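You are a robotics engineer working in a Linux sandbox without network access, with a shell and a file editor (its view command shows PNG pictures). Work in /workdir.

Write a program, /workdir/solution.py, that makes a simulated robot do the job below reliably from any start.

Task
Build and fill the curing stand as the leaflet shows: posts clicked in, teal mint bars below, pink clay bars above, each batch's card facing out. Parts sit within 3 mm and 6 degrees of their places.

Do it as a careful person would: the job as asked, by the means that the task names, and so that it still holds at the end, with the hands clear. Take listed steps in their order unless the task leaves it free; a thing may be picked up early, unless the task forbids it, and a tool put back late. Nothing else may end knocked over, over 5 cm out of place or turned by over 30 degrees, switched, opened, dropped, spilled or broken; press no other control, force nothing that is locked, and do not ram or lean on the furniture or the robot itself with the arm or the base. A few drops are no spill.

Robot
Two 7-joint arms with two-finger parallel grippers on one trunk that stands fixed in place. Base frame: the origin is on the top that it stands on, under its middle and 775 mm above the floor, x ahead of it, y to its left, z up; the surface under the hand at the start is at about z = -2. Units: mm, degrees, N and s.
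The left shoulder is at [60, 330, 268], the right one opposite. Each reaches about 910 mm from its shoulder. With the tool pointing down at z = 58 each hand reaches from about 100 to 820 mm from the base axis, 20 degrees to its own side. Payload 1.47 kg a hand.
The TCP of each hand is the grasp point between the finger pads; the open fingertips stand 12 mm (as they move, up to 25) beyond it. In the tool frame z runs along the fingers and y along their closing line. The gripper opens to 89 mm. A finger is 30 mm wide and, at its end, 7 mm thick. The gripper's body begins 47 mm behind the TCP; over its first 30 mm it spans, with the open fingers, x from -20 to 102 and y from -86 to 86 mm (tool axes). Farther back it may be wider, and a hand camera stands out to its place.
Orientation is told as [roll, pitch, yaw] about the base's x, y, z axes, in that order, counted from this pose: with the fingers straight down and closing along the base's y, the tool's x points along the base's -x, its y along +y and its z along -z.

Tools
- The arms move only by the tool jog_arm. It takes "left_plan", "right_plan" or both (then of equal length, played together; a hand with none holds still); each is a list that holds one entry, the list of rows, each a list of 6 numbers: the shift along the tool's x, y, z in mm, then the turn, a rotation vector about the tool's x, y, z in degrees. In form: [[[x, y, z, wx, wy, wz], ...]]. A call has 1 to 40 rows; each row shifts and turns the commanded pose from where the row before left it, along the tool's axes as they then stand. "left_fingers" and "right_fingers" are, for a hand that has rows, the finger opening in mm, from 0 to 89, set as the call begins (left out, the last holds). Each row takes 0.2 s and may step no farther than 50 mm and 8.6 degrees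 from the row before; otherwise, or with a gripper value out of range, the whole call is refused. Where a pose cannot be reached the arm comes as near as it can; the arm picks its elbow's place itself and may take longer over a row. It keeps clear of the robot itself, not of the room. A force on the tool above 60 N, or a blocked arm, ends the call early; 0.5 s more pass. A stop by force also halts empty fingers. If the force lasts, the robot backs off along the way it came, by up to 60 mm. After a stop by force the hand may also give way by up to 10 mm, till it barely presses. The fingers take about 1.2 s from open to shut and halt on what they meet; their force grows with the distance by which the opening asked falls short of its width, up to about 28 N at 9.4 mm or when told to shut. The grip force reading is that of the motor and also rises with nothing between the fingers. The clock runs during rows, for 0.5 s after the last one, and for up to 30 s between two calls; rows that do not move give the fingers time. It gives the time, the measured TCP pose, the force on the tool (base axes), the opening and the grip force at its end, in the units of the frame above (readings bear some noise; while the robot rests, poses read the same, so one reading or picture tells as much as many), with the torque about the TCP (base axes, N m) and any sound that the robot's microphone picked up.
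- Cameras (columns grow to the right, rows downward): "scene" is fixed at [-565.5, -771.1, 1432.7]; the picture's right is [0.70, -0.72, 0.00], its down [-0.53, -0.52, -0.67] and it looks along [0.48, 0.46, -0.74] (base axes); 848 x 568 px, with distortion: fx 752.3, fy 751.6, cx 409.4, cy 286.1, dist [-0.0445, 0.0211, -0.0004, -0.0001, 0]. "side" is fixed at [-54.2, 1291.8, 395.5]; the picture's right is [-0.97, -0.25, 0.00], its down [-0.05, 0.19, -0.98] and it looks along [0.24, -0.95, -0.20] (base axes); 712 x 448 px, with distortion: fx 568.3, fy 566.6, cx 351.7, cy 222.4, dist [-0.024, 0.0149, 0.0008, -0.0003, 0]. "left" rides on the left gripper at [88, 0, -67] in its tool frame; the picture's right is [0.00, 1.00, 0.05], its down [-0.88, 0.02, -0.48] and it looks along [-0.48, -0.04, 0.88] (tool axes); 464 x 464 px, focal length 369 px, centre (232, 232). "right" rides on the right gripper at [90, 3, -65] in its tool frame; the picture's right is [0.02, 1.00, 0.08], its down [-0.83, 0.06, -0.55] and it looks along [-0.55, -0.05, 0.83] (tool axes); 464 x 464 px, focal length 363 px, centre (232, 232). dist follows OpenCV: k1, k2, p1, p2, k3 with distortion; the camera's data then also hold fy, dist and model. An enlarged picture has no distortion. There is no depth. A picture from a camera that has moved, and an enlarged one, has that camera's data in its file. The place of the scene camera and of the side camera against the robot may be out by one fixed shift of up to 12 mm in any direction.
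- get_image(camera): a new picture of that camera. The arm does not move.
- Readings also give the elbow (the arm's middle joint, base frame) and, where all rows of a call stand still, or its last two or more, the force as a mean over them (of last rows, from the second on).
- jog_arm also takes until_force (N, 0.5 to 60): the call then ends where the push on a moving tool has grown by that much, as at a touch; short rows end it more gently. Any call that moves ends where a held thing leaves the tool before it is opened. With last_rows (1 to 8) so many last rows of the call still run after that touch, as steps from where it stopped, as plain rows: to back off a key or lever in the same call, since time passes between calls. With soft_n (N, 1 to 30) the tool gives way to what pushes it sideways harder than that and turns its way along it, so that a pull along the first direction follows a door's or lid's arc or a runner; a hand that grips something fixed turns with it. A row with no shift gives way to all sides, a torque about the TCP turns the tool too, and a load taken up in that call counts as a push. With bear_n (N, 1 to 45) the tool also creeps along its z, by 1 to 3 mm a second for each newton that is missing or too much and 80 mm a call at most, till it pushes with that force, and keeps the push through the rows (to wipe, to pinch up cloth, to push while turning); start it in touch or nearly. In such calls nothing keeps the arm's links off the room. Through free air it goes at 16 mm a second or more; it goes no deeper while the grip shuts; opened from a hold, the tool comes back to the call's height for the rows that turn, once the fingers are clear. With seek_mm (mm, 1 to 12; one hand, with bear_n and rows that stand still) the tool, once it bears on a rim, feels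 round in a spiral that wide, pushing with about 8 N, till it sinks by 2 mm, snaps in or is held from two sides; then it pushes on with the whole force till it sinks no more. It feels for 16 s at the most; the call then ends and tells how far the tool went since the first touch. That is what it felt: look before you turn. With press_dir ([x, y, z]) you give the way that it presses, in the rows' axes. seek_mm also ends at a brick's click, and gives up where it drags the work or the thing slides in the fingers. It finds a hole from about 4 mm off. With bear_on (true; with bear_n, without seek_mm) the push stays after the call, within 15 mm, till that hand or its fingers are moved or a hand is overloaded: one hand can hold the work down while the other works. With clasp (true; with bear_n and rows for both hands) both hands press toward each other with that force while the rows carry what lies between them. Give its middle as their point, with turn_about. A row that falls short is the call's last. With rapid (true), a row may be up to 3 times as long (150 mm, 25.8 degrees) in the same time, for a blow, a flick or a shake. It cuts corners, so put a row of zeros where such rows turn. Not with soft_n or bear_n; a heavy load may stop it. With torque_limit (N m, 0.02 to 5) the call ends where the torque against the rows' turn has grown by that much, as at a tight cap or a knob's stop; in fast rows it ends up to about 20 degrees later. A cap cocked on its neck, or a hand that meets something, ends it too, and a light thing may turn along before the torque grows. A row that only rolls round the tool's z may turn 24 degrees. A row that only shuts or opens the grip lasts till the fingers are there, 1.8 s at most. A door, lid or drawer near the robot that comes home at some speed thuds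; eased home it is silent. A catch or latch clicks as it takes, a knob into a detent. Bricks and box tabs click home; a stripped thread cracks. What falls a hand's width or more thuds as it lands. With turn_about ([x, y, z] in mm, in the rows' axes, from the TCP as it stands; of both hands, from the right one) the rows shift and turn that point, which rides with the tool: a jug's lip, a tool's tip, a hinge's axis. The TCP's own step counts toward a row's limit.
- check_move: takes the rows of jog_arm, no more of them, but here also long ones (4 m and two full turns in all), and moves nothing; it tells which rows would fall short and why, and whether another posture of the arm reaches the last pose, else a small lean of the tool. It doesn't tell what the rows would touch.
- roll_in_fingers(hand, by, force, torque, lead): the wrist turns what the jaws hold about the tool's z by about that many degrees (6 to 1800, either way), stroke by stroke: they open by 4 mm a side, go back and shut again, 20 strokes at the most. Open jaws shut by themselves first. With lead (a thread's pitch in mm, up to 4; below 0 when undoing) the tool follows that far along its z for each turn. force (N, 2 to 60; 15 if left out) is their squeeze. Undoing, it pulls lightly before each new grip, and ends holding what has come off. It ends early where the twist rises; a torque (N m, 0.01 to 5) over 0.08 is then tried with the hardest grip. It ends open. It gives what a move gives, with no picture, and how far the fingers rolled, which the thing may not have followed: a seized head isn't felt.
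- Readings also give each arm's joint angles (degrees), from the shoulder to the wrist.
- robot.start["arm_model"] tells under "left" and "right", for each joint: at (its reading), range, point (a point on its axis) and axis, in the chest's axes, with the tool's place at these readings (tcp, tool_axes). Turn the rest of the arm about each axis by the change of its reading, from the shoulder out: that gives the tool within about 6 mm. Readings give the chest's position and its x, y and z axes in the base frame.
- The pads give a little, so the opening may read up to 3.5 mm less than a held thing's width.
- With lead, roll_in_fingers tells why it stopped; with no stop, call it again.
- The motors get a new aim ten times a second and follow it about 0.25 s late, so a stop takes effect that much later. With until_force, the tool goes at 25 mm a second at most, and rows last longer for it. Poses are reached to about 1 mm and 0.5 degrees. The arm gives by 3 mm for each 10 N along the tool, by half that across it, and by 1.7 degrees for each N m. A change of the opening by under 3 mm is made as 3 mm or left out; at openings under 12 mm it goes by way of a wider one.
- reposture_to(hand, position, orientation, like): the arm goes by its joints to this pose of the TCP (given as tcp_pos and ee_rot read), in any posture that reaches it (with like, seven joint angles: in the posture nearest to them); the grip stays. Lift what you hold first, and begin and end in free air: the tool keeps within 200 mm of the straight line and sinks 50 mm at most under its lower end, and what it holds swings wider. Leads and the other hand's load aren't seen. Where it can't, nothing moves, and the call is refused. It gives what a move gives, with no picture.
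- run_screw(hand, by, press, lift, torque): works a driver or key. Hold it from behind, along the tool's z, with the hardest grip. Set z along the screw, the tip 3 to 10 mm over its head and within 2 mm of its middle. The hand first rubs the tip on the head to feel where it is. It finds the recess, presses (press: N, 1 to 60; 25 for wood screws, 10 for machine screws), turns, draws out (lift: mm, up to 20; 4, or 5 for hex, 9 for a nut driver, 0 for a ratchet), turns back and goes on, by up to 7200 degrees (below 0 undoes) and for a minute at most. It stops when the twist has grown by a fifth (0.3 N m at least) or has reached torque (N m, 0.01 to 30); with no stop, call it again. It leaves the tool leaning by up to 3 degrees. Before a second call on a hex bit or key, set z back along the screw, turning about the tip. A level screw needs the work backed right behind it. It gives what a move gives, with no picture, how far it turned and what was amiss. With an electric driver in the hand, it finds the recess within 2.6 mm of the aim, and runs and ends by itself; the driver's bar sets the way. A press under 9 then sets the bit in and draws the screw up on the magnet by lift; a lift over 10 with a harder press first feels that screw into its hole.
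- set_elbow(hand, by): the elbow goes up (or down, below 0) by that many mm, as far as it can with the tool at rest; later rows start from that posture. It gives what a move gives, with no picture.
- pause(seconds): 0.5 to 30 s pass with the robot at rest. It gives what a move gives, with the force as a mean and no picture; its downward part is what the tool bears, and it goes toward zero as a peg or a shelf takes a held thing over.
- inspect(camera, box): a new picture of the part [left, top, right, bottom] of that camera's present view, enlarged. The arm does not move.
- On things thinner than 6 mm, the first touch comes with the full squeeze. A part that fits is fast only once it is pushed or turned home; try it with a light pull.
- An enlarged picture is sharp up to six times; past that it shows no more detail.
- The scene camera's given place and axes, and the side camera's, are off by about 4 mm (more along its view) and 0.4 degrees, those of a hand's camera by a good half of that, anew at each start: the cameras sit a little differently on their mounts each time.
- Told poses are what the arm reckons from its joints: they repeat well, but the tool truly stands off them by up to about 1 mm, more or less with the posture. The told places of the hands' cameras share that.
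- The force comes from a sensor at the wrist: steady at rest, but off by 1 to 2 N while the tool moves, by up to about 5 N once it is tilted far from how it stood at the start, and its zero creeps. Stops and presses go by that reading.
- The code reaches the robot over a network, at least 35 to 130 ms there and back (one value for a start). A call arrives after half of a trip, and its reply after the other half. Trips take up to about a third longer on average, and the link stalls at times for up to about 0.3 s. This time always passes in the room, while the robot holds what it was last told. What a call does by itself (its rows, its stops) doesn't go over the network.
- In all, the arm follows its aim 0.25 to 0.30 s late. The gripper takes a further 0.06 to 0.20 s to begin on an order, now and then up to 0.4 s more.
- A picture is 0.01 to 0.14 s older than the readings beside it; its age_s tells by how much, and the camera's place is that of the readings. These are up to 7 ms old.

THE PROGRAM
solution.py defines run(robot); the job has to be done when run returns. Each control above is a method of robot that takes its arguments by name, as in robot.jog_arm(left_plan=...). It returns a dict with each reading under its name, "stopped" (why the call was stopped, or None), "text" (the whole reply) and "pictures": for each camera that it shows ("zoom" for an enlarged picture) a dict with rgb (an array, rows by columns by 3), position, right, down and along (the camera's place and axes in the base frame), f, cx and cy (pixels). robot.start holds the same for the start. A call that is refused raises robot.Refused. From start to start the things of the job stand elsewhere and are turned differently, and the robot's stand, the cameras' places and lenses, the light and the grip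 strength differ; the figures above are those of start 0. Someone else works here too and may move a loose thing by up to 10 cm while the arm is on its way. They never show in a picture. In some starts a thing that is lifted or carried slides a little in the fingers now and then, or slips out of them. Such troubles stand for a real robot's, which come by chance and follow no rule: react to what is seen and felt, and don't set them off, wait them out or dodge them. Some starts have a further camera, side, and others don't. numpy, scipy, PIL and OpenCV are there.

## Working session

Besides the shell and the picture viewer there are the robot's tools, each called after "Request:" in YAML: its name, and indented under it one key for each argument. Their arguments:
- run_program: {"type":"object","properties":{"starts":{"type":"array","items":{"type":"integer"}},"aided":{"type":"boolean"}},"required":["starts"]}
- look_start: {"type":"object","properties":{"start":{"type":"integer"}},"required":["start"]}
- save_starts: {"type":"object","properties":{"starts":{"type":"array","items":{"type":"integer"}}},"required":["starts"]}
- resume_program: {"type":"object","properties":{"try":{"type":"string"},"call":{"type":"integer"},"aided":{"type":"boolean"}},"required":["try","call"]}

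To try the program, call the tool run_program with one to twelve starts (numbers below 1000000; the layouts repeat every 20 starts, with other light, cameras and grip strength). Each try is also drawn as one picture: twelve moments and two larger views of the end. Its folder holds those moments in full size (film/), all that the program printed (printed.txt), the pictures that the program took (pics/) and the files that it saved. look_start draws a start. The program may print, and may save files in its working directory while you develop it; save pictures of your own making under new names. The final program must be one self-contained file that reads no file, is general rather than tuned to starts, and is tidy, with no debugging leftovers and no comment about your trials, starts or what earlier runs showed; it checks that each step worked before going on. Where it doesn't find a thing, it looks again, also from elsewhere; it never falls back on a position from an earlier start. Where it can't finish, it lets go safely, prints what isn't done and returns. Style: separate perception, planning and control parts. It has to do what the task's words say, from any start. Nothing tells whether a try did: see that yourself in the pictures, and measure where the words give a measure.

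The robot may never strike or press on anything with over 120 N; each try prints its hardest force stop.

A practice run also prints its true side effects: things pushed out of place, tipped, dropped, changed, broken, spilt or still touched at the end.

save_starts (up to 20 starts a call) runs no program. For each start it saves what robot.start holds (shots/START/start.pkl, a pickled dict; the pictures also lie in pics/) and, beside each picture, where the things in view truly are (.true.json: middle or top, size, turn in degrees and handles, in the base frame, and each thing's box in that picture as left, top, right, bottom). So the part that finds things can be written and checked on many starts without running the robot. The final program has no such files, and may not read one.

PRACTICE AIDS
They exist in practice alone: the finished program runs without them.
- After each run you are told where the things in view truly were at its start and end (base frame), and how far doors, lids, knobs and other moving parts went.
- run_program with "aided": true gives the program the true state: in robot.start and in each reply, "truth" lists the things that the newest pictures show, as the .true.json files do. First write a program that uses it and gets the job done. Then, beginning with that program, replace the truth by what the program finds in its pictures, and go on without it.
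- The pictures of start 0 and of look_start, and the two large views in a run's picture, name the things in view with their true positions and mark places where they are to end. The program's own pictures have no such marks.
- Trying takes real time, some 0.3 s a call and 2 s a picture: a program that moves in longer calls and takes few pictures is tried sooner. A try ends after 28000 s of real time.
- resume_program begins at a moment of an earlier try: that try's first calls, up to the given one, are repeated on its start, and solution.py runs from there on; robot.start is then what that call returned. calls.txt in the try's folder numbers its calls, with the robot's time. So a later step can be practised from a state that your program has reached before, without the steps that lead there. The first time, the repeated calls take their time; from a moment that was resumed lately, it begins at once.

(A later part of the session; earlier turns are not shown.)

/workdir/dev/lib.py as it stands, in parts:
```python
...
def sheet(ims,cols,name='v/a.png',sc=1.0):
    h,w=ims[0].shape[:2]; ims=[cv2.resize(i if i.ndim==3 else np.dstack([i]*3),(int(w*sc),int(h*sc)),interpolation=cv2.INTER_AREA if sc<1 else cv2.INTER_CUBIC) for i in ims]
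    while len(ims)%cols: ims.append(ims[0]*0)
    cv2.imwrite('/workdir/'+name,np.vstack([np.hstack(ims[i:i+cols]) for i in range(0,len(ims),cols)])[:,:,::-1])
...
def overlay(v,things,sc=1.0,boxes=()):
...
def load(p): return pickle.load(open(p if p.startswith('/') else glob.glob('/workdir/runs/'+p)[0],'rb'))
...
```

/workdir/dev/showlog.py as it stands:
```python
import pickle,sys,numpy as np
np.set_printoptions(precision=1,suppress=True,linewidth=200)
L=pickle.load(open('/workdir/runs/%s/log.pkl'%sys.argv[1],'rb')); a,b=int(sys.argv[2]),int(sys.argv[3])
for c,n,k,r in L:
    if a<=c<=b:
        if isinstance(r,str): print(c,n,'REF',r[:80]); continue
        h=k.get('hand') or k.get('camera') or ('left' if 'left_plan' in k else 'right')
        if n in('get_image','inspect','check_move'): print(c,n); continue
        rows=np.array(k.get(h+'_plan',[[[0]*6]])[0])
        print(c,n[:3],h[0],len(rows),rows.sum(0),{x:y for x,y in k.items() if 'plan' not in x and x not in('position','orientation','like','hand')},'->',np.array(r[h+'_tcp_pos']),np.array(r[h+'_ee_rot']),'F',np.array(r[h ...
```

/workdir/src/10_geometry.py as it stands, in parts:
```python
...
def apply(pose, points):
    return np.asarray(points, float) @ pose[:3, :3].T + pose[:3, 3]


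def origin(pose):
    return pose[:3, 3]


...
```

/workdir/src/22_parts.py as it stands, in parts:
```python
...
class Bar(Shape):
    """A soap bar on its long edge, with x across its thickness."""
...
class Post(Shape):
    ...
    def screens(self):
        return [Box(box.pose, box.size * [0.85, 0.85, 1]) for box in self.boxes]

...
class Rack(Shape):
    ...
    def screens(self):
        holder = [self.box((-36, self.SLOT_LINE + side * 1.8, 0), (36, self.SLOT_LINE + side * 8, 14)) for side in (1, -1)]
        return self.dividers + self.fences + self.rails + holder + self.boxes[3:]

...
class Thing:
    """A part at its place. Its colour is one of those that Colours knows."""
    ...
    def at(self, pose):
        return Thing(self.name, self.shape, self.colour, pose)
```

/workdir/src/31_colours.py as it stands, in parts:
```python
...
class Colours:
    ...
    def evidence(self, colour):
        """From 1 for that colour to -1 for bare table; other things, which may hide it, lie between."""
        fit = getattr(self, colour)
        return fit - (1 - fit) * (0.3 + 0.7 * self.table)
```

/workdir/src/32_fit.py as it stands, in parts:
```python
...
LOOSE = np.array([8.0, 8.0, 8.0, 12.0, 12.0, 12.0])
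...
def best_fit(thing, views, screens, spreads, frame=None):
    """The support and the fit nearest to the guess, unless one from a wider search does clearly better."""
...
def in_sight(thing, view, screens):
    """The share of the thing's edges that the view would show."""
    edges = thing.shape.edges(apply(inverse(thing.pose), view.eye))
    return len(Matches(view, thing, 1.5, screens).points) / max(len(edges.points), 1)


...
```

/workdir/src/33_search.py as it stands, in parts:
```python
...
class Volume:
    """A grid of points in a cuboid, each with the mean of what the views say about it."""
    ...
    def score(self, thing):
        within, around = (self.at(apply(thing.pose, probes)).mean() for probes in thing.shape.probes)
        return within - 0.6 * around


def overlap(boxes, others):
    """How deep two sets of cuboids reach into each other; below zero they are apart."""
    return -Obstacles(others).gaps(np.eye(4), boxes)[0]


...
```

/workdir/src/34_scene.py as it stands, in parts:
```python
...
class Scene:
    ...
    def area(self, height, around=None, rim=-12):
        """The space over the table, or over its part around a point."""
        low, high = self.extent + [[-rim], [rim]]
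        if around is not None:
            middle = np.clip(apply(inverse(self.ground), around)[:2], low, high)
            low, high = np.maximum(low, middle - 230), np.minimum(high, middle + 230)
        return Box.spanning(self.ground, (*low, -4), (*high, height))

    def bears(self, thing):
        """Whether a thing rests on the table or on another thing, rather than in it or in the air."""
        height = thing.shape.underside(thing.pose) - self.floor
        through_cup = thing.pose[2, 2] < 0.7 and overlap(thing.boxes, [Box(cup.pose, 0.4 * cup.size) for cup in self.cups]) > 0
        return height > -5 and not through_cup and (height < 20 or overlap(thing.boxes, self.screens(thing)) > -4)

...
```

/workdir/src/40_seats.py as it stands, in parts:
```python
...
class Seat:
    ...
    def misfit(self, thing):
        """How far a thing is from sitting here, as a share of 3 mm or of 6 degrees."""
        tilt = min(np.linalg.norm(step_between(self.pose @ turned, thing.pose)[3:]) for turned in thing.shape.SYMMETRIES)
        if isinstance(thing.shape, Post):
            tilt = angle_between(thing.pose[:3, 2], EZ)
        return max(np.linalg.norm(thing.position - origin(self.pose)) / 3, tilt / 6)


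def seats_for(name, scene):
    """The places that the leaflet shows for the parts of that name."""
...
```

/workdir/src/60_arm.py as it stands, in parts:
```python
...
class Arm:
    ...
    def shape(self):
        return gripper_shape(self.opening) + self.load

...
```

Request:
run_program:
  starts: [200,203,205,207,209,210,212,213,214,216,218,219]

```text
start 200: the program ran to its end; ended at 924 s after 554 calls; force stops 0; side effects: none; picture: runs/040_start200/film.png
truly, at the start (base frame, mm): upper shelf middle [241.0, 34.0, 9.0], turned -95.0 degrees; mint soap bar middle [480.0, -347.0, 27.0], turned -5.0 degrees; mint soap bar middle [283.0, -261.0, 27.0], turned -161.0 degrees; mint soap bar middle [186.0, 390.0, 27.0], turned -25.0 degrees; mint soap bar middle [236.0, -287.0, 27.0], turned 170.0 degrees; mint soap bar middle [66.0, -215.0, 27.0], turned 153.0 degrees; mint soap bar middle [363.0, -201.0, 27.0], turned -158.0 degrees; mint card middle [418.0, 413.0, 24.0], turned -93.0 degrees; clay soap bar middle [204.0, 272.0, 27.0], turned -112.0 degrees; clay soap bar middle [347.0, 281.0, 27.0], turned 88.0 degrees; clay soap bar middle [477.0, 421.0, 27.0], turned 7.0 degrees; clay soap bar middle [552.0, -190.0, 27.0], turned -82.0 degrees; clay soap bar middle [128.0, 204.0, 27.0], turned 163.0 degrees; clay soap bar middle [294.0, 235.0, 27.0], turned -155.0 degrees; clay card middle [381.0, -312.0, 24.0], turned -93.0 degrees; shelf post middle [456.0, 270.0, 64.0], turned -93.0 degrees
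truly, at the end (base frame, mm): upper shelf middle [383.0, 52.0, 126.0], turned -93.0 degrees; mint soap bar middle [385.0, -48.0, 53.0], turned -93.0 degrees; mint soap bar middle [389.0, 30.0, 53.0], turned 88.0 degrees; mint soap bar middle [391.0, 70.0, 53.0], turned -94.0 degrees; mint soap bar middle [392.0, 110.0, 53.0], turned 87.0 degrees; mint soap bar middle [394.0, 149.0, 53.0], turned 87.0 degrees; mint soap bar middle [387.0, -8.0, 53.0], turned -93.0 degrees; mint card middle [344.0, 53.0, 38.0], turned -93.0 degrees; clay soap bar middle [387.0, -7.0, 156.0], turned 87.0 degrees; clay soap bar middle [392.0, 110.0, 156.0], turned 87.0 degrees; clay soap bar middle [395.0, 150.0, 156.0], turned -93.0 degrees; clay soap bar middle [385.0, -47.0, 156.0], turned -93.0 degrees; clay soap bar middle [392.0, 72.0, 156.0], turned -93.0 degrees; clay soap bar middle [390.0, 31.0, 156.0], turned -93.0 degrees; clay card middle [344.0, 54.0, 141.0], turned -93.0 degrees; shelf post middle [423.0, 184.0, 74.0], turned -145.0 degrees

start 203: the program ran to its end; ended at 946 s after 572 calls; force stops 0; side effects: none; picture: runs/040_start203/film.png
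truly, at the start (base frame, mm): upper shelf middle [181.0, -232.0, 1.0], turned -80.0 degrees; mint soap bar middle [202.0, -451.0, 18.0], turned 29.0 degrees; mint soap bar middle [313.0, -145.0, 18.0], turned -96.0 degrees; mint soap bar middle [387.0, -590.0, 18.0], turned -156.0 degrees; mint soap bar middle [339.0, -305.0, 18.0], turned 117.0 degrees; mint soap bar middle [491.0, 268.0, 18.0], turned -74.0 degrees; mint soap bar middle [451.0, 44.0, 18.0], turned -77.0 degrees; mint card middle [444.0, 220.0, 15.0], turned -85.0 degrees; clay soap bar middle [386.0, 135.0, 18.0], turned 27.0 degrees; clay soap bar middle [601.0, -656.0, 18.0], turned 108.0 degrees; clay soap bar middle [331.0, -636.0, 18.0], turned 2.0 degrees; clay soap bar middle [347.0, 1.0, 18.0], turned -49.0 degrees; clay soap bar middle [213.0, 89.0, 18.0], turned 87.0 degrees; clay soap bar middle [305.0, -476.0, 18.0], turned -10.0 degrees; clay card middle [519.0, -571.0, 15.0], turned -85.0 degrees; shelf post middle [503.0, 72.0, 54.0], turned -85.0 degrees
truly, at the end (base frame, mm): upper shelf middle [465.0, -177.0, 114.0], turned -85.0 degrees; mint soap bar middle [477.0, -239.0, 44.0], turned -84.0 degrees; mint soap bar middle [475.0, -198.0, 44.0], turned -84.0 degrees; mint soap bar middle [471.0, -156.0, 44.0], turned -85.0 degrees; mint soap bar middle [482.0, -282.0, 44.0], turned 95.0 degrees; mint soap bar middle [462.0, -72.0, 44.0], turned -85.0 degrees; mint soap bar middle [466.0, -114.0, 44.0], turned 95.0 degrees; mint card middle [425.0, -181.0, 29.0], turned -85.0 degrees; clay soap bar middle [463.0, -73.0, 143.0], turned 96.0 degrees; clay soap bar middle [467.0, -114.0, 143.0], turned 96.0 degrees; clay soap bar middle [471.0, -156.0, 143.0], turned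 -85.0 degrees; clay soap bar middle [483.0, -280.0, 143.0], turned 95.0 degrees; clay soap bar middle [475.0, -197.0, 143.0], turned -85.0 degrees; clay soap bar middle [479.0, -240.0, 143.0], turned 95.0 degrees; clay card middle [425.0, -182.0, 129.0], turned -85.0 degrees; shelf post middle [457.0, -322.0, 64.0], turned 28.0 degrees

start 205: the program did not end by itself; ended at 157 s after 135 calls; force stops 0; side effects: none; picture: runs/040_start205/film.png
truly, at the start (base frame, mm): upper shelf middle [272.0, 179.0, 9.0], turned -96.0 degrees; mint soap bar middle [156.0, 190.0, 25.0], turned 142.0 degrees; mint soap bar middle [561.0, 589.0, 25.0], turned 13.0 degrees; mint soap bar middle [264.0, -59.0, 25.0], turned -109.0 degrees; mint soap bar middle [384.0, 437.0, 25.0], turned 138.0 degrees; mint soap bar middle [361.0, -120.0, 25.0], turned 89.0 degrees; mint soap bar middle [101.0, -28.0, 25.0], turned -54.0 degrees; mint card middle [440.0, 574.0, 23.0], turned -92.0 degrees; clay soap bar middle [193.0, 386.0, 25.0], turned 73.0 degrees; clay soap bar middle [340.0, 683.0, 25.0], turned -58.0 degrees; clay soap bar middle [356.0, 555.0, 25.0], turned -116.0 degrees; clay soap bar middle [318.0, -243.0, 25.0], turned -114.0 degrees; clay soap bar middle [122.0, -106.0, 25.0], turned 23.0 degrees; clay soap bar middle [211.0, -289.0, 25.0], turned 157.0 degrees; clay card middle [408.0, -192.0, 23.0], turned -92.0 degrees; shelf post middle [477.0, 425.0, 58.0], turned -92.0 degrees
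truly, at the end (base frame, mm): upper shelf middle [272.0, 179.0, 9.0], turned -96.0 degrees; mint soap bar middle [156.0, 190.0, 25.0], turned 142.0 degrees; mint soap bar middle [561.0, 589.0, 25.0], turned 13.0 degrees; mint soap bar middle [264.0, -59.0, 25.0], turned -109.0 degrees; mint soap bar middle [384.0, 437.0, 25.0], turned 138.0 degrees; mint soap bar middle [361.0, -120.0, 25.0], turned 89.0 degrees; mint soap bar middle [101.0, -28.0, 25.0], turned -54.0 degrees; mint card middle [440.0, 574.0, 23.0], turned -92.0 degrees; clay soap bar middle [193.0, 386.0, 25.0], turned 73.0 degrees; clay soap bar middle [340.0, 683.0, 25.0], turned -58.0 degrees; clay soap bar middle [356.0, 555.0, 25.0], turned -116.0 degrees; clay soap bar middle [318.0, -243.0, 25.0], turned -114.0 degrees; clay soap bar middle [122.0, -106.0, 25.0], turned 23.0 degrees; clay soap bar middle [211.0, -289.0, 25.0], turned 157.0 degrees; clay card middle [408.0, -192.0, 23.0], turned -92.0 degrees; shelf post middle [477.0, 425.0, 58.0], turned -92.0 degrees

start 207: the program ran to its end; ended at 987 s after 569 calls; force stops 0; side effects: none; picture: runs/040_start207/film.png
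truly, at the start (base frame, mm): upper shelf middle [214.0, 93.0, 7.0], turned 3.0 degrees; mint soap bar middle [351.0, -109.0, 24.0], turned 98.0 degrees; mint soap bar middle [428.0, 342.0, 24.0], turned -109.0 degrees; mint soap bar middle [300.0, 452.0, 24.0], turned -6.0 degrees; mint soap bar middle [430.0, 438.0, 24.0], turned 34.0 degrees; mint soap bar middle [341.0, -381.0, 24.0], turned -40.0 degrees; mint soap bar middle [400.0, -236.0, 24.0], turned 34.0 degrees; mint card middle [509.0, 473.0, 21.0], turned -89.0 degrees; clay soap bar middle [301.0, -268.0, 24.0], turned -141.0 degrees; clay soap bar middle [305.0, 278.0, 24.0], turned 115.0 degrees; clay soap bar middle [719.0, 372.0, 24.0], turned -113.0 degrees; clay soap bar middle [510.0, -516.0, 24.0], turned -151.0 degrees; clay soap bar middle [604.0, -426.0, 24.0], turned 107.0 degrees; clay soap bar middle [413.0, 279.0, 24.0], turned -150.0 degrees; clay card middle [519.0, -391.0, 21.0], turned -89.0 degrees; shelf post middle [559.0, 309.0, 60.0], turned -89.0 degrees
truly, at the end (base frame, mm): upper shelf middle [495.0, 40.0, 121.0], turned -89.0 degrees; mint soap bar middle [504.0, -25.0, 50.0], turned 91.0 degrees; mint soap bar middle [503.0, 107.0, 50.0], turned 91.0 degrees; mint soap bar middle [503.0, 63.0, 50.0], turned 91.0 degrees; mint soap bar middle [501.0, 152.0, 50.0], turned -89.0 degrees; mint soap bar middle [504.0, 19.0, 50.0], turned 91.0 degrees; mint soap bar middle [504.0, -69.0, 50.0], turned -89.0 degrees; mint card middle [452.0, 40.0, 35.0], turned -89.0 degrees; clay soap bar middle [502.0, 106.0, 150.0], turned 91.0 degrees; clay soap bar middle [502.0, 62.0, 150.0], turned -89.0 degrees; clay soap bar middle [504.0, 18.0, 150.0], turned 91.0 degrees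; clay soap bar middle [504.0, -69.0, 150.0], turned -90.0 degrees; clay soap bar middle [503.0, -25.0, 150.0], turned 91.0 degrees; clay soap bar middle [501.0, 151.0, 150.0], turned 91.0 degrees; clay card middle [452.0, 40.0, 136.0], turned -89.0 degrees; shelf post middle [531.0, 192.0, 70.0], turned 11.0 degrees

start 209: the program did not end by itself; ended at 109 s after 93 calls; force stops 0; side effects: none; picture: runs/040_start209/film.png
truly, at the start (base frame, mm): upper shelf middle [210.0, -151.0, 4.0], turned 81.0 degrees; mint soap bar middle [417.0, -14.0, 22.0], turned 1.0 degrees; mint soap bar middle [450.0, 396.0, 22.0], turned 141.0 degrees; mint soap bar middle [154.0, -457.0, 22.0], turned 104.0 degrees; mint soap bar middle [622.0, -296.0, 22.0], turned -1.0 degrees; mint soap bar middle [152.0, 195.0, 22.0], turned 44.0 degrees; mint soap bar middle [409.0, 87.0, 22.0], turned 105.0 degrees; mint card middle [491.0, 300.0, 19.0], turned -85.0 degrees; clay soap bar middle [426.0, -672.0, 22.0], turned -102.0 degrees; clay soap bar middle [469.0, -512.0, 22.0], turned -144.0 degrees; clay soap bar middle [455.0, -418.0, 22.0], turned -55.0 degrees; clay soap bar middle [353.0, -208.0, 22.0], turned 25.0 degrees; clay soap bar middle [673.0, -432.0, 22.0], turned -171.0 degrees; clay soap bar middle [267.0, 202.0, 22.0], turned 79.0 degrees; clay card middle [563.0, -556.0, 19.0], turned -85.0 degrees; shelf post middle [553.0, 139.0, 60.0], turned -85.0 degrees
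truly, at the end (base frame, mm): upper shelf middle [210.0, -151.0, 4.0], turned 81.0 degrees; mint soap bar middle [417.0, -14.0, 22.0], turned 1.0 degrees; mint soap bar middle [450.0, 396.0, 22.0], turned 141.0 degrees; mint soap bar middle [154.0, -457.0, 22.0], turned 104.0 degrees; mint soap bar middle [622.0, -296.0, 22.0], turned -1.0 degrees; mint soap bar middle [152.0, 195.0, 22.0], turned 44.0 degrees; mint soap bar middle [409.0, 87.0, 22.0], turned 105.0 degrees; mint card middle [491.0, 300.0, 19.0], turned -85.0 degrees; clay soap bar middle [426.0, -672.0, 22.0], turned -102.0 degrees; clay soap bar middle [469.0, -512.0, 22.0], turned -144.0 degrees; clay soap bar middle [455.0, -418.0, 22.0], turned -55.0 degrees; clay soap bar middle [353.0, -208.0, 22.0], turned 25.0 degrees; clay soap bar middle [673.0, -432.0, 22.0], turned -171.0 degrees; clay soap bar middle [267.0, 202.0, 22.0], turned 79.0 degrees; clay card middle [563.0, -556.0, 19.0], turned -85.0 degrees; shelf post middle [553.0, 139.0, 60.0], turned -85.0 degrees
  searched 19 None False missing {}
  searched 19 None True missing {}

start 210: the program ran to its end; ended at 998 s after 570 calls; force stops 0; side effects: none; picture: runs/040_start210/film.png
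truly, at the start (base frame, mm): upper shelf middle [182.0, -74.0, 10.0], turned -71.0 degrees; mint soap bar middle [529.0, -258.0, 28.0], turned 23.0 degrees; mint soap bar middle [221.0, -307.0, 28.0], turned 84.0 degrees; mint soap bar middle [436.0, -366.0, 28.0], turned 161.0 degrees; mint soap bar middle [378.0, -203.0, 28.0], turned -1.0 degrees; mint soap bar middle [204.0, 317.0, 28.0], turned 76.0 degrees; mint soap bar middle [340.0, 58.0, 28.0], turned -151.0 degrees; mint card middle [467.0, 434.0, 25.0], turned -84.0 degrees; clay soap bar middle [708.0, 373.0, 28.0], turned 29.0 degrees; clay soap bar middle [381.0, -48.0, 28.0], turned 19.0 degrees; clay soap bar middle [552.0, -193.0, 28.0], turned 85.0 degrees; clay soap bar middle [319.0, 251.0, 28.0], turned 25.0 degrees; clay soap bar middle [402.0, 444.0, 28.0], turned -158.0 degrees; clay soap bar middle [42.0, 170.0, 28.0], turned 159.0 degrees; clay card middle [556.0, -420.0, 25.0], turned -84.0 degrees; shelf post middle [535.0, 275.0, 66.0], turned -84.0 degrees
truly, at the end (base frame, mm): upper shelf middle [491.0, 6.0, 130.0], turned -84.0 degrees; mint soap bar middle [493.0, 74.0, 55.0], turned 96.0 degrees; mint soap bar middle [489.0, 120.0, 55.0], turned -84.0 degrees; mint soap bar middle [512.0, -107.0, 55.0], turned 96.0 degrees; mint soap bar middle [507.0, -62.0, 55.0], turned 96.0 degrees; mint soap bar middle [498.0, 29.0, 55.0], turned -84.0 degrees; mint soap bar middle [503.0, -17.0, 55.0], turned 96.0 degrees; mint card middle [448.0, 0.0, 40.0], turned -84.0 degrees; clay soap bar middle [492.0, 75.0, 160.0], turned 96.0 degrees; clay soap bar middle [497.0, 29.0, 160.0], turned -84.0 degrees; clay soap bar middle [507.0, -61.0, 160.0], turned 96.0 degrees; clay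 soap bar middle [503.0, -17.0, 160.0], turned -84.0 degrees; clay soap bar middle [487.0, 121.0, 160.0], turned 96.0 degrees; clay soap bar middle [512.0, -107.0, 160.0], turned 96.0 degrees; clay card middle [448.0, 1.0, 145.0], turned -84.0 degrees; shelf post middle [515.0, 164.0, 76.0], turned 12.0 degrees

start 212: the program ran to its end; ended at 922 s after 541 calls; force stops 0; side effects: none; picture: runs/040_start212/film.png
truly, at the start (base frame, mm): upper shelf middle [278.0, -58.0, 4.0], turned -95.0 degrees; mint soap bar middle [605.0, -393.0, 21.0], turned -13.0 degrees; mint soap bar middle [619.0, 281.0, 21.0], turned -110.0 degrees; mint soap bar middle [155.0, -56.0, 21.0], turned 77.0 degrees; mint soap bar middle [407.0, 414.0, 21.0], turned -179.0 degrees; mint soap bar middle [287.0, 285.0, 21.0], turned 73.0 degrees; mint soap bar middle [387.0, 293.0, 21.0], turned -94.0 degrees; mint card middle [489.0, 310.0, 18.0], turned -97.0 degrees; clay soap bar middle [649.0, -281.0, 21.0], turned -109.0 degrees; clay soap bar middle [425.0, 181.0, 21.0], turned 121.0 degrees; clay soap bar middle [346.0, -142.0, 21.0], turned -7.0 degrees; clay soap bar middle [365.0, 203.0, 21.0], turned 166.0 degrees; clay soap bar middle [242.0, -397.0, 21.0], turned 46.0 degrees; clay soap bar middle [421.0, -532.0, 21.0], turned 43.0 degrees; clay card middle [401.0, -456.0, 18.0], turned -97.0 degrees; shelf post middle [514.0, 158.0, 57.0], turned -97.0 degrees
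truly, at the end (base frame, mm): upper shelf middle [429.0, -71.0, 118.0], turned -97.0 degrees; mint soap bar middle [424.0, -174.0, 47.0], turned 83.0 degrees; mint soap bar middle [437.0, -52.0, 47.0], turned -96.0 degrees; mint soap bar middle [434.0, -93.0, 47.0], turned -96.0 degrees; mint soap bar middle [447.0, 30.0, 47.0], turned -96.0 degrees; mint soap bar middle [428.0, -133.0, 47.0], turned -96.0 degrees; mint soap bar middle [442.0, -10.0, 47.0], turned 84.0 degrees; mint card middle [389.0, -67.0, 32.0], turned -96.0 degrees; clay soap bar middle [439.0, -50.0, 147.0], turned -96.0 degrees; clay soap bar middle [447.0, 31.0, 147.0], turned -96.0 degrees; clay soap bar middle [430.0, -132.0, 147.0], turned 83.0 degrees; clay soap bar middle [444.0, -10.0, 147.0], turned 84.0 degrees; clay soap bar middle [424.0, -173.0, 147.0], turned -97.0 degrees; clay soap bar middle [435.0, -92.0, 147.0], turned -97.0 degrees; clay card middle [390.0, -67.0, 132.0], turned -97.0 degrees; shelf post middle [479.0, 64.0, 67.0], turned 59.0 degrees

start 213: the program ran to its end; ended at 923 s after 561 calls; force stops 0; side effects: none; picture: runs/040_start213/film.png
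truly, at the start (base frame, mm): upper shelf middle [377.0, -203.0, 7.0], turned -40.0 degrees; mint soap bar middle [72.0, -146.0, 26.0], turned -133.0 degrees; mint soap bar middle [541.0, -357.0, 26.0], turned 174.0 degrees; mint soap bar middle [104.0, 73.0, 26.0], turned 91.0 degrees; mint soap bar middle [221.0, -24.0, 26.0], turned -103.0 degrees; mint soap bar middle [349.0, -489.0, 26.0], turned 167.0 degrees; mint soap bar middle [163.0, 110.0, 26.0], turned -110.0 degrees; mint card middle [201.0, 272.0, 23.0], turned -47.0 degrees; clay soap bar middle [313.0, -387.0, 26.0], turned -48.0 degrees; clay soap bar middle [45.0, 154.0, 26.0], turned -175.0 degrees; clay soap bar middle [651.0, -274.0, 26.0], turned 74.0 degrees; clay soap bar middle [672.0, -408.0, 26.0], turned 72.0 degrees; clay soap bar middle [737.0, -128.0, 26.0], turned -155.0 degrees; clay soap bar middle [327.0, 412.0, 26.0], turned 1.0 degrees; clay card middle [729.0, -290.0, 23.0], turned -47.0 degrees; shelf post middle [340.0, 197.0, 66.0], turned -47.0 degrees
truly, at the end (base frame, mm): upper shelf middle [452.0, -21.0, 134.0], turned -47.0 degrees; mint soap bar middle [500.0, -63.0, 55.0], turned 133.0 degrees; mint soap bar middle [472.0, -32.0, 55.0], turned 133.0 degrees; mint soap bar middle [530.0, -95.0, 55.0], turned 133.0 degrees; mint soap bar middle [383.0, 61.0, 55.0], turned 133.0 degrees; mint soap bar middle [412.0, 30.0, 55.0], turned -47.0 degrees; mint soap bar middle [443.0, 0.0, 55.0], turned 133.0 degrees; mint card middle [421.0, -51.0, 39.0], turned -47.0 degrees; clay soap bar middle [471.0, -32.0, 167.0], turned 133.0 degrees; clay soap bar middle [443.0, 0.0, 167.0], turned 134.0 degrees; clay soap bar middle [530.0, -94.0, 167.0], turned 133.0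 degrees; clay soap bar middle [413.0, 31.0, 167.0], turned 133.0 degrees; clay soap bar middle [501.0, -63.0, 167.0], turned -47.0 degrees; clay soap bar middle [383.0, 62.0, 167.0], turned 133.0 degrees; clay card middle [421.0, -49.0, 151.0], turned -47.0 degrees; shelf post middle [379.0, 109.0, 78.0], turned -37.0 degrees

start 214: the program ran to its end; ended at 443 s after 349 calls; force stops 0; side effects: none; picture: runs/040_start214/film.png
truly, at the start (base frame, mm): upper shelf middle [219.0, 188.0, 8.0], turned -92.0 degrees; mint soap bar middle [372.0, 359.0, 10.0], turned 141.0 degrees; mint soap bar middle [70.0, -86.0, 25.0], turned -47.0 degrees; mint soap bar middle [99.0, 455.0, 25.0], turned -48.0 degrees; mint soap bar middle [331.0, 415.0, 25.0], turned -57.0 degrees; mint soap bar middle [314.0, 200.0, 25.0], turned 157.0 degrees; mint soap bar middle [393.0, 585.0, 25.0], turned 53.0 degrees; mint card middle [426.0, 511.0, 22.0], turned -91.0 degrees; clay soap bar middle [300.0, -144.0, 25.0], turned -109.0 degrees; clay soap bar middle [340.0, -54.0, 25.0], turned 44.0 degrees; clay soap bar middle [193.0, -107.0, 25.0], turned 98.0 degrees; clay soap bar middle [252.0, 468.0, 25.0], turned -13.0 degrees; clay soap bar middle [538.0, -151.0, 25.0], turned 3.0 degrees; clay soap bar middle [320.0, -292.0, 25.0], turned 34.0 degrees; clay card middle [408.0, -228.0, 22.0], turned -91.0 degrees; shelf post middle [464.0, 364.0, 60.0], turned -91.0 degrees
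truly, at the end (base frame, mm): upper shelf middle [219.0, 188.0, 8.0], turned -92.0 degrees; mint soap bar middle [470.0, -360.0, 32.0], turned -90.0 degrees; mint soap bar middle [410.0, 206.0, 50.0], turned 88.0 degrees; mint soap bar middle [406.0, 32.0, 50.0], turned 89.0 degrees; mint soap bar middle [406.0, 76.0, 50.0], turned -92.0 degrees; mint soap bar middle [411.0, 250.0, 50.0], turned 89.0 degrees; mint soap bar middle [408.0, 163.0, 50.0], turned -92.0 degrees; mint card middle [426.0, 511.0, 22.0], turned -91.0 degrees; clay soap bar middle [300.0, -144.0, 25.0], turned -109.0 degrees; clay soap bar middle [340.0, -54.0, 25.0], turned 44.0 degrees; clay soap bar middle [193.0, -107.0, 25.0], turned 98.0 degrees; clay soap bar middle [252.0, 468.0, 25.0], turned -13.0 degrees; clay soap bar middle [538.0, -151.0, 25.0], turned 3.0 degrees; clay soap bar middle [320.0, -292.0, 25.0], turned 34.0 degrees; clay card middle [408.0, -228.0, 22.0], turned -91.0 degrees; shelf post middle [464.0, 364.0, 60.0], turned -91.0 degrees

start 216: the program ran to its end; ended at 1079 s after 620 calls; force stops 0; side effects: none; picture: runs/040_start216/film.png
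truly, at the start (base frame, mm): upper shelf middle [293.0, -249.0, 6.0], turned 123.0 degrees; mint soap bar middle [117.0, -75.0, 23.0], turned 34.0 degrees; mint soap bar middle [586.0, -420.0, 23.0], turned 95.0 degrees; mint soap bar middle [834.0, -255.0, 23.0], turned 144.0 degrees; mint soap bar middle [77.0, 72.0, 23.0], turned -46.0 degrees; mint soap bar middle [147.0, 194.0, 23.0], turned 0.0 degrees; mint soap bar middle [649.0, -530.0, 23.0], turned -175.0 degrees; mint card middle [196.0, 239.0, 21.0], turned -45.0 degrees; clay soap bar middle [465.0, -182.0, 23.0], turned 30.0 degrees; clay soap bar middle [303.0, 391.0, 23.0], turned 128.0 degrees; clay soap bar middle [19.0, 155.0, 23.0], turned -101.0 degrees; clay soap bar middle [593.0, -288.0, 23.0], turned 122.0 degrees; clay soap bar middle [253.0, 133.0, 23.0], turned 101.0 degrees; clay soap bar middle [510.0, -356.0, 23.0], turned -122.0 degrees; clay card middle [786.0, -361.0, 21.0], turned -45.0 degrees; shelf post middle [344.0, 156.0, 61.0], turned -45.0 degrees
truly, at the end (base frame, mm): upper shelf middle [479.0, -75.0, 124.0], turned -45.0 degrees; mint soap bar middle [435.0, -20.0, 50.0], turned -45.0 degrees; mint soap bar middle [405.0, 13.0, 50.0], turned 134.0 degrees; mint soap bar middle [501.0, -85.0, 50.0], turned 135.0 degrees; mint soap bar middle [532.0, -117.0, 50.0], turned 135.0 degrees; mint soap bar middle [564.0, -149.0, 50.0], turned 135.0 degrees; mint soap bar middle [468.0, -53.0, 50.0], turned -45.0 degrees; mint card middle [446.0, -105.0, 35.0], turned -46.0 degrees; clay soap bar middle [565.0, -150.0, 154.0], turned 135.0 degrees; clay soap bar middle [501.0, -85.0, 154.0], turned -45.0 degrees; clay soap bar middle [533.0, -118.0, 154.0], turned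 135.0 degrees; clay soap bar middle [469.0, -52.0, 154.0], turned 135.0 degrees; clay soap bar middle [437.0, -19.0, 154.0], turned 135.0 degrees; clay soap bar middle [406.0, 12.0, 154.0], turned 134.0 degrees; clay card middle [448.0, -105.0, 139.0], turned -45.0 degrees; shelf post middle [397.0, 64.0, 71.0], turned 11.0 degrees

start 218: the program ran to its end; ended at 1505 s after 749 calls; force stops 0; side effects: none; picture: runs/040_start218/film.png
truly, at the start (base frame, mm): upper shelf middle [294.0, -121.0, 9.0], turned -86.0 degrees; mint soap bar middle [368.0, 311.0, 26.0], turned 48.0 degrees; mint soap bar middle [291.0, -492.0, 26.0], turned 65.0 degrees; mint soap bar middle [166.0, -98.0, 26.0], turned 9.0 degrees; mint soap bar middle [261.0, 345.0, 26.0], turned -82.0 degrees; mint soap bar middle [147.0, 264.0, 26.0], turned 105.0 degrees; mint soap bar middle [219.0, 231.0, 26.0], turned -72.0 degrees; mint card middle [461.0, 349.0, 23.0], turned -84.0 degrees; clay soap bar middle [457.0, -443.0, 26.0], turned -90.0 degrees; clay soap bar middle [374.0, 77.0, 26.0], turned -127.0 degrees; clay soap bar middle [600.0, 328.0, 26.0], turned 137.0 degrees; clay soap bar middle [407.0, -231.0, 26.0], turned -50.0 degrees; clay soap bar middle [752.0, -278.0, 26.0], turned 45.0 degrees; clay soap bar middle [384.0, -425.0, 26.0], turned 156.0 degrees; clay card middle [551.0, -477.0, 23.0], turned -84.0 degrees; shelf post middle [530.0, 196.0, 63.0], turned -84.0 degrees
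truly, at the end (base frame, mm): upper shelf middle [294.0, -121.0, 9.0], turned -86.0 degrees; mint soap bar middle [488.0, 1.0, 52.0], turned 96.0 degrees; mint soap bar middle [506.0, -174.0, 52.0], turned 96.0 degrees; mint soap bar middle [483.0, 45.0, 52.0], turned 96.0 degrees; mint soap bar middle [498.0, -87.0, 52.0], turned -84.0 degrees; mint soap bar middle [492.0, -43.0, 52.0], turned -84.0 degrees; mint soap bar middle [502.0, -130.0, 52.0], turned -84.0 degrees; mint card middle [461.0, 349.0, 23.0], turned -84.0 degrees; clay soap bar middle [457.0, -443.0, 26.0], turned -90.0 degrees; clay soap bar middle [374.0, 77.0, 26.0], turned -127.0 degrees; clay soap bar middle [600.0, 328.0, 26.0], turned 137.0 degrees; clay soap bar middle [407.0, -231.0, 26.0], turned -50.0 degrees; clay soap bar middle [752.0, -278.0, 26.0], turned 45.0 degrees; clay soap bar middle [384.0, -425.0, 26.0], turned 156.0 degrees; clay card middle [551.0, -477.0, 23.0], turned -84.0 degrees; shelf post middle [530.0, 196.0, 63.0], turned -84.0 degrees

start 219: the program did not end by itself; ended at 101 s after 94 calls; force stops 0; side effects: none; picture: runs/040_start219/film.png
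truly, at the start (base frame, mm): upper shelf middle [331.0, -219.0, 4.0], turned -90.0 degrees; mint soap bar middle [656.0, -702.0, 23.0], turned 24.0 degrees; mint soap bar middle [169.0, -82.0, 23.0], turned 49.0 degrees; mint soap bar middle [441.0, -516.0, 23.0], turned 63.0 degrees; mint soap bar middle [410.0, -162.0, 23.0], turned -3.0 degrees; mint soap bar middle [719.0, -472.0, 23.0], turned 136.0 degrees; mint soap bar middle [169.0, 18.0, 23.0], turned -14.0 degrees; mint card middle [466.0, 212.0, 20.0], turned -84.0 degrees; clay soap bar middle [431.0, 14.0, 23.0], turned 159.0 degrees; clay soap bar middle [342.0, 249.0, 23.0], turned -84.0 degrees; clay soap bar middle [201.0, -153.0, 23.0], turned 105.0 degrees; clay soap bar middle [370.0, -623.0, 23.0], turned -70.0 degrees; clay soap bar middle [204.0, 252.0, 23.0], turned 72.0 degrees; clay soap bar middle [387.0, -435.0, 23.0], turned -80.0 degrees; clay card middle [553.0, -609.0, 20.0], turned -84.0 degrees; shelf post middle [531.0, 59.0, 62.0], turned -84.0 degrees
truly, at the end (base frame, mm): upper shelf middle [331.0, -219.0, 4.0], turned -90.0 degrees; mint soap bar middle [656.0, -702.0, 23.0], turned 24.0 degrees; mint soap bar middle [169.0, -82.0, 23.0], turned 49.0 degrees; mint soap bar middle [441.0, -516.0, 23.0], turned 63.0 degrees; mint soap bar middle [410.0, -162.0, 23.0], turned -3.0 degrees; mint soap bar middle [719.0, -472.0, 23.0], turned 136.0 degrees; mint soap bar middle [169.0, 18.0, 23.0], turned -14.0 degrees; mint card middle [466.0, 212.0, 20.0], turned -84.0 degrees; clay soap bar middle [431.0, 14.0, 23.0], turned 159.0 degrees; clay soap bar middle [342.0, 249.0, 23.0], turned -84.0 degrees; clay soap bar middle [201.0, -153.0, 23.0], turned 105.0 degrees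; clay soap bar middle [370.0, -623.0, 23.0], turned -70.0 degrees; clay soap bar middle [204.0, 252.0, 23.0], turned 72.0 degrees; clay soap bar middle [387.0, -435.0, 23.0], turned -80.0 degrees; clay card middle [553.0, -609.0, 20.0], turned -84.0 degrees; shelf post middle [531.0, 59.0, 62.0], turned -84.0 degrees
```

```bash
cd /workdir && free -m; cat /sys/fs/cgroup/memory.max /sys/fs/cgroup/memory.peak /sys/fs/cgroup/memory.events 2>/dev/null; dmesg 2>/dev/null | tail -5; df -h . | tail -1; for s in 205 209 219; do echo "== $s"; tail -c 600 runs/040_start$s/printed.txt; tail -2 runs/040_start$s/calls.txt | cut -c1-200; ls runs/040_start$s | tr '\n' ' '; done; python3 dev/sum.py 040_start214 040_start218
```

```text
               total        used        free      shared  buff/cache   available
Mem:            3983         367        3072          13         788        3616
Swap:              0           0           0
/dev/vda        252G   12G   70G  15% /
== 205
134 156.7 s inspect
135 156.8 s inspect
calls.txt film film.png pics printed.txt solution.py == 209
  searched 19 None False missing {}
  searched 19 None True missing {}
92 108.6 s inspect
93 108.7 s inspect
calls.txt film film.png pics printed.txt solution.py survey.pkl == 219
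93 100.6 s inspect
94 100.7 s inspect
calls.txt film film.png pics printed.txt solution.py survey.pkl == 040_start214
TAKE mint bar left [372. 360. 12.] w69 slant 55 cost 16.8 call 191
 TROUBLE 197 there is no room for that grip on the mint bar
TAKE mint bar left [ 471. -360. 33.] w25 slant 66 cost 26.0 call 217
 REFUSED reposture_to 221 it found no way there; nothing moved
 REFUSED reposture_to 222 it found no way there; nothing moved
 TROUBLE 227 the left arm found no free way
TAKE mint bar left [ 471. -360. 33.] w25 slant 66 cost 25.8 call 227
 TROUBLE 234 the left arm found no free way
TAKE mint bar left [ 471. -360. 33.] w25 slant 66 cost 37.5 call 234
 TROUBLE 239 the left arm found no free way
TAKE mint bar left [ 471. -360. 33.] w25 slant 66 cost 38.4 call 239
 TROUBLE 243 the left arm found no free way
TAKE mint bar left [ 471. -360. 33.] w25 slant 66 cost 48.9 call 243
 TROUBLE 247 the left arm found no free way
TAKE mint bar left [ 471. -360. 33.] w25 slant 66 cost 47.5 call 247
 TROUBLE 253 the left arm found no free way
TAKE mint bar left [ 471. -360. 33.] w25 slant 66 cost 58.0 call 253
 TROUBLE 258 the left arm found no free way
TAKE mint bar left [ 471. -360. 33.] w25 slant 66 cost 62.3 call 258
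 TROUBLE 262 the left arm found no free way
TAKE mint bar left [ 471. -360. 33.] w25 slant 66 cost 66.8 call 262
 TROUBLE 266 the left arm found no free way
TAKE mint bar left [ 471. -360. 33.] w25 slant 66 cost 73.5 call 266
 TROUBLE 270 the left arm found no free way
TAKE mint bar left [ 471. -360. 33.] w25 slant 66 cost 78.5 call 270
 TROUBLE 276 the left arm found no free way
Not done: 1 x mint bar, 1 x mint card, 4 x post, 1 x upper shelf, 6 x clay bar, 1 x clay card.
END t 442.8 real 665 cpu 89
== 040_start218
TAKE mint bar right [ 291. -492. 25.] w25 slant 0 cost 1.5 call 133
 REFUSED reposture_to 133 it found no way there; nothing moved
TAKE mint bar right [147. 264. 26.] w70 slant 30 cost 11.8 call 186
 !! jog_arm 202 stopped in row 4 (right hand): the held thing left the tool ['heard: thud']
 TROUBLE 203 the mint bar slipped out of the fingers
 searched 4 [491.5 -33. 37.9] False missing {'mint bar': 1}
 searched 4 [491.5 -33. 37.9] True missing {'mint bar': 1}
 searched 10 None False missing {'mint bar': 1}
 searched 10 None True missing {'mint bar': 1}
 TROUBLE 255 a mint bar is nowhere to be seen
 searched 4 [491.5 -33. 37.9] False missing {'mint bar': 1}
 searched 4 [491.5 -33. 37.9] True missing {'mint bar': 1}
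 searched 10 None False missing {'mint bar': 1}
 searched 10 None True missing {'mint bar': 1}
 TROUBLE 306 a mint bar is nowhere to be seen
Not done: 1 x mint bar, 1 x mint card, 4 x post, 1 x upper shelf, 6 x clay bar, 1 x clay card.
END t 1505.1 real 1864 cpu 530
```

```bash
cd /workdir && awk '/call 186/{f=1} f' runs/040_start218/printed.txt | grep -v "update" | head -30 | cut -c1-200; python3 dev/showlog.py 040_start218 186 204 | cut -c1-220; awk '/call 191/{f=1} f' runs/040_start214/printed.txt | head -24 | cut -c1-200;  python3 dev/showlog.py 040_start214 216 240 | cut -c1-200
```

```text
TAKE mint bar right [147. 264.  26.] w70 slant 30 cost 11.8 call 186 t 304.0 real 502
   fit18 approach mint bar 1 0.88 [ 0.2  0.  -0.5 -0.  -0.1 -0.4] 
   close mint bar 0.68 needed 0.76 LOW
   fit19 approach mint bar 1 0.88 [ 0.2  0.2  0.3 -0.   0.  -0.2] 
   !! jog_arm 202 stopped in row 4 (right hand): the held thing left the tool; the commanded pose is now the measured one ['heard: thud']
   TROUBLE 203 the mint bar slipped out of the fingers
Looking again: the mint bar slipped out of the fingers.
  saved s026
  searched 4 [491.5 -33.   37.9] False missing {'mint bar': 1}
  searched 4 [491.5 -33.   37.9] True missing {'mint bar': 1}
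  saved s045
  searched 10 None False missing {'mint bar': 1}
  searched 10 None True missing {'mint bar': 1}
   TROUBLE 255 a mint bar is nowhere to be seen
Looking again: a mint bar is nowhere to be seen.
  saved s052
  searched 4 [491.5 -33.   37.9] False missing {'mint bar': 1}
  searched 4 [491.5 -33.   37.9] True missing {'mint bar': 1}
  saved s071
  searched 10 None False missing {'mint bar': 1}
  searched 10 None True missing {'mint bar': 1}
   TROUBLE 306 a mint bar is nowhere to be seen
Looking again: a mint bar is nowhere to be seen.
  saved s078
  searched 4 [491.5 -33.   37.9] False missing {'mint bar': 1}
  searched 4 [491.5 -33.   37.9] True missing {'mint bar': 1}
  saved s097
  searched 10 None False missing {'mint bar': 1}
  searched 10 None True missing {'mint bar': 1}
   TROUBLE 356 a mint bar is nowhere to be seen
186 get_image
187 rep l 1 [0 0 0 0 0 0] {} -> [-43.6 716.  379.8] [  0.2  -0.1 -75. ] F [-0.6  1.   0.5] w 77.1 
188 rep l 1 [0 0 0 0 0 0] {} -> [-43.4 716.1 379.7] [  0.2  -0.1 -75.1] F [-0.1  0.8  0.3] w 77.1 
189 rep r 1 [0 0 0 0 0 0] {} -> [149.5 255.1 150.6] [ -0.2 -30.1 105.2] F [-0.4  0.4 -0.7] w 77.1 
190 jog r 2 [0. 0. 0. 0. 0. 0.] {'right_fingers': 84.11529643426734} -> [149.6 255.1 150.7] [ -0.3 -30.1 105.3] F [-0.3  0.5 -0.7] w 84.5 
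191 get_image
192 jog r 20 [47.6  0.1 82.8  0.2 -0.1  0.3] {'until_force': 6} -> [150.  254.7  56.2] [ -0.2 -30.1 104.8] F [-0.4  0.5 -0.3] w 84.5 
193 get_image
194 jog r 7 [-47.6  -0.  -82.2   0.    0.    0. ] {} -> [149.2 254.4 150.8] [ -0.2 -30.1 104.8] F [-0.3  0.7 -0.5] w 84.5 
195 get_image
196 jog r 19 [47.2  0.2 82.1  0.1  0.   0.1] {'until_force': 6} -> [150.  255.1  55.9] [ -0.2 -30.1 104.8] F [-0.4  0.5 -0.5] w 84.5 
197 jog r 2 [0. 0. 0. 0. 0. 0.] {'right_fingers': 0.0} -> [150.  255.   56.1] [ -0.2 -30.1 104.8] F [-0.2  0.6 -0.4] w 70.1 
198 jog r 3 [  6.2  -6.3 -17.4   0.    0.    0. ] {} -> [160.1 242.2  67.2] [ -0.2 -30.  104.8] F [-0.2  0.3 -1.1] w 70.1 
199 jog r 7 [-47.5   0.  -82.2   0.    0.    0. ] {} -> [159.8 241.7 162.8] [ -0.2 -30.1 104.8] F [-0.2  0.5 -1.3] w 70.1 
200 rep r 1 [0 0 0 0 0 0] {} -> [ 164.2 -140.   428.1] [   0.2    0.1 -154.4] F [-0.4  0.4 -0.9] w 70.1 
201 rep r 1 [0 0 0 0 0 0] {} -> [491.8 -33.2 176.8] [ -0.2 -29.9 -83.6] F [-0.3  1.  -0.5] w 70.1 
202 jog r 4 [19.9  0.  34.7  0.  -0.  -0. ] {} -> [491.5 -33.  137.5] [ -0.2 -29.9 -83.7] F [-0.4  0.7  0.6] w 59.2 stopped in row 4 (right hand):
203 jog r 4 [-19.9  -0.1 -34.7   0.    0.    0. ] {} -> [491.1 -33.1 178.3] [ -0.2 -29.9 -83.7] F [-0.5  1.   0.3] w 0.0 
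204 rep l 1 [0 0 0 0 0 0] {} -> [-43.6 716.  379.7] [  0.2  -0.1 -75. ] F [-0.1  1.2  0.2] w 77.1 
TAKE mint bar left [372. 360.  12.] w69 slant 55 cost 16.8 call 191 t 307.9 real 507
   fit23 approach mint bar 1 0.94 [ 0.5  0.7 -0.1 -0.1  0.  -0. ] 
   TROUBLE 197 there is no room for that grip on the mint bar
Looking again: there is no room for that grip on the mint bar.
TAKE mint bar right [372. 359.  11.] w54 slant 20 cost 15.1 call 197 t 318.9 real 522
   fit24 approach mint bar 1 0.93 [-0.4  0.8 -0.5  0.1 -0.  -0.1] 
   close mint bar 0.85 needed 0.81 
   fit25 put mint bar 1 0.84 [ 0.9 -0.4  0.2 -0.5  0.2  0.2] 
   touch touch_down rest [0.2 0.1 5.6] F [-2.4  1.   1. ] w 54.5
   fit26 leave mint bar 1 0.90 [ 0.3 -0.1  0.1 -0.1 -0.3 -0. ] 
TAKE mint bar left [ 471. -360.   33.] w25 slant 66 cost 26.0 call 217 t 360.6 real 569
   REFUSED reposture_to 221 it found no way there; nothing moved
   REFUSED reposture_to 222 it found no way there; nothing moved
   REFUSED reposture_to 223 it found no way there; nothing moved
   REFUSED reposture_to 224 it found no way there; nothing moved
   REFUSED reposture_to 225 it found no way there; nothing moved
   REFUSED reposture_to 226 it found no way there; nothing moved
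   TROUBLE 227 the left arm found no free way
Looking again: the left arm found no free way.
TAKE mint bar left [ 471. -360.   33.] w25 slant 66 cost 25.8 call 227 t 378.2 real 587
   REFUSED reposture_to 227 it found no way there; nothing moved
   REFUSED reposture_to 227 it found no way there; nothing moved
   REFUSED reposture_to 228 it found no way there; nothing moved
   REFUSED reposture_to 230 it found no way there; nothing moved
216 jog r 9 [ 89.1   0.  -32.9   0.    0.    0. ] {} -> [ 470.8 -380.4  135.6] [ -1.1  69.7 -91.4] F [-2.7  1.1  0.6] w 60.8 
217 get_image
218 rep r 1 [0 0 0 0 0 0] {} -> [ -43.7 -715.6  380.5] [-0.3  0.  75. ] F [-0.3  0.  -0.3] w 60.8 
219 rep r 1 [0 0 0 0 0 0] {} -> [ -43.1 -716.   380. ] [-0.2  0.  75.1] F [-0.3 -0.1 -0.3] w 60.8 
220 rep l 1 [0 0 0 0 0 0] {} -> [273.1 369.1 429.1] [   0.    0. -117.] F [-0.2 -0.2 -0.1] w 82.8 
221 rep l 1 [0 0 0 0 0 0] {} -> [585.6 152.5 411.7] [ -12.9   39.1 -144. ] F [ 1.2 -0.2  1.1] w 82.8 
221 reposture_to REF it found no way there; nothing moved
222 rep l 1 [0 0 0 0 0 0] {} -> [ 599.6 -120.5  311.9] [  -9.3   54.5 -162.9] F [ 1.9 -0.6  1.1] w 82.8 
222 reposture_to REF it found no way there; nothing moved
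223 rep l 1 [0 0 0 0 0 0] {} -> [ 541.8 -252.9  241. ] [  -5.2   60.9 -171.7] F [ 2.  -1.4  1.3] w 82.8 
223 reposture_to REF it found no way there; nothing moved
224 check_move
224 reposture_to REF it found no way there; nothing moved
225 rep l 1 [0 0 0 0 0 0] {} -> [ 498.8 -309.9  201.7] [  -2.9   63.7 -176.4] F [ 2.4 -1.   0.8] w 82.8 
225 reposture_to REF it found no way there; nothing moved
226 rep l 1 [0 0 0 0 0 0] {} -> [ 474.2 -336.4  179.4] [  -1.8   64.9 -178.7] F [ 2.2 -1.   0.8] w 82.8 
226 reposture_to REF it found no way there; nothing moved
227 check_move
227 reposture_to REF it found no way there; nothing moved
227 reposture_to REF it found no way there; nothing moved
228 rep l 1 [0 0 0 0 0 0] {} -> [ 466.6 -342.4  170.1] [ -2.8  65.  179.5] F [ 2.5 -0.9  0.8] w 82.8 
228 reposture_to REF it found no way there; nothing moved
229 check_move
230 jog l 5 [-8.5  6.2 -4.1 -0.9  0.3  0.3] {} -> [ 462.  -346.3  166.3] [ -2.6  65.  179.1] F [ 2.4 -0.9  0.8] w 82.8 
230 reposture_to REF it found no way there; nothing moved
230 reposture_to REF it found no way there; nothing moved
231 check_move
232 jog l 5 [-8.4  4.4 -2.5 -0.5  0.1  0.4] {} -> [ 460.9 -346.1  163.3] [ -3.8  65.1 178.1] F [ 2.2 -1.   0.9] w 82.8 
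232 reposture_to REF it found no way there; nothing moved
232 reposture_to REF it found no way there; nothing moved
232 reposture_to REF it found no way there; nothing moved
233 check_move
234 jog l 3 [ 1.9 -3.7  2.4  0.7 -0.2  0.2] {} -> [ 464.3 -342.2  164.6] [ -5.   64.8 177.5] F [ 2.3 -0.9  0.9] w 82.8 
234 reposture_to REF it found no way there; nothing moved
234 reposture_to REF it found no way there; nothing moved
234 reposture_to REF it found no way there; nothing moved
235 check_move
236 jog l 2 [ 4.6 -3.1  2.2  0.5 -0.2 -0.2] {} -> [ 467.6 -339.5  167.3] [ -5.   64.8 178. ] F [ 2.3 -1.   0.9] w 82.8 
236 reposture_to REF it found no way there; nothing moved
236 reposture_to REF it found no way there; nothing moved
237 rep l 1 [0 0 0 0 0 0] {} -> [ 463.2 -344.2  165.6] [ -3.4  65.2 178.9] F [ 2.4 -1.   0.8] w 82.8 
237 reposture_to REF it found no way there; nothing moved
238 check_move
239 jog l 3 [-4.4  5.  -3.6 -0.8  0.3 -0.2] {} -> [ 461.6 -345.9  165.1] [ -3.5  65.2 178.8] F [ 2.3 -1.   0.8] w 82.8 
239 reposture_to REF it found no way there; nothing moved
239 reposture_to REF it found no way there; nothing moved
239 reposture_to REF it found no way there; nothing moved
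240 check_move
```

```bash
cd /workdir && python3 - <<'E'
exec(open('/workdir/dev/lib.py').read())
log=load('040_start214/log.pkl')
for n,name,k,r in log:
    if 221<=n<=233:
        if name=='check_move': print(n,r['text'][:400])
        elif name=='reposture_to' and n in (221,226): print(n,np.array(k['like']), r if isinstance(r,str) else r['left_joint angles'])
print(CHAINS['left'].limits)
S,V,around=load('040_start218/s026.pkl')
seats=[s for s in seats_for('mint bar',S) if not any(s.misfit(t)<3 for t in S.seated)]
kind=Thing('mint bar',Bar(S.scale),'mint'); solids=S.screens()
vol=Volume(V,lambda c:c.evidence('mint'),S.area(260,around))
for s in seats:
    near=[v for v in V if in_sight(kind.at(s.pose),v,solids)>.2]
    r,t=best_fit(kind.at(s.pose),near,solids,(LOOSE,)); print(origin(s.pose),len(near),r,vol.score(t),overlap(t.boxes,solids),S.bears(t))
    print([vol.at(apply(t.pose,p)).mean() for p in t.shape.probes])
sheet([overlay(v,[t]) for v in V],2)
E
```

```text
221 [ 28.94  11.89   7.7   81.49 -42.41  88.93  78.72] [28.7, 12.2, 8.0, 81.1, -42.5, 89.3, 78.7]
221 [ 69.18  68.89  15.    42.97 -85.13  72.85 105.35] it found no way there; nothing moved
224 left hand would fall short: row 7 (row 7: the arm would meet the other arm; short by 23.0 mm and 2.0 degrees; no clear posture reaches the last pose from here; it does with the tool turned by [-6.0, 0.0, -14.0] degrees about the base axes)
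226 [ 67.14  65.09  13.35  45.54 -81.51  73.53 103.57] [68.0, 65.2, 11.1, 45.2, -79.4, 72.8, 103.2]
226 [ 69.18  68.89  15.    42.97 -85.13  72.85 105.35] it found no way there; nothing moved
227 left hand would fall short: row 3, 4 (row 3: the arm would meet the other arm; short by 10.0 mm and 1.0 degrees; no clear posture reaches the last pose from here; it does with the tool turned by [-6.0, 0.0, -14.0] degrees about the base axes)
229 every row is in reach
231 every row is in reach
233 every row is in reach
[[-175.  175.]
 [-116.  118.]
 [-175.  175.]
 [  -3.  181.]
 [-175.  175.]
 [ -95.  178.]
 [-175.  175.]]
[492.42 -42.8   52.43] 4 0.7288936814935266 0.58920336 1.3977261347425554 True
[np.float32(0.75559556), np.float32(0.27732033)]
```

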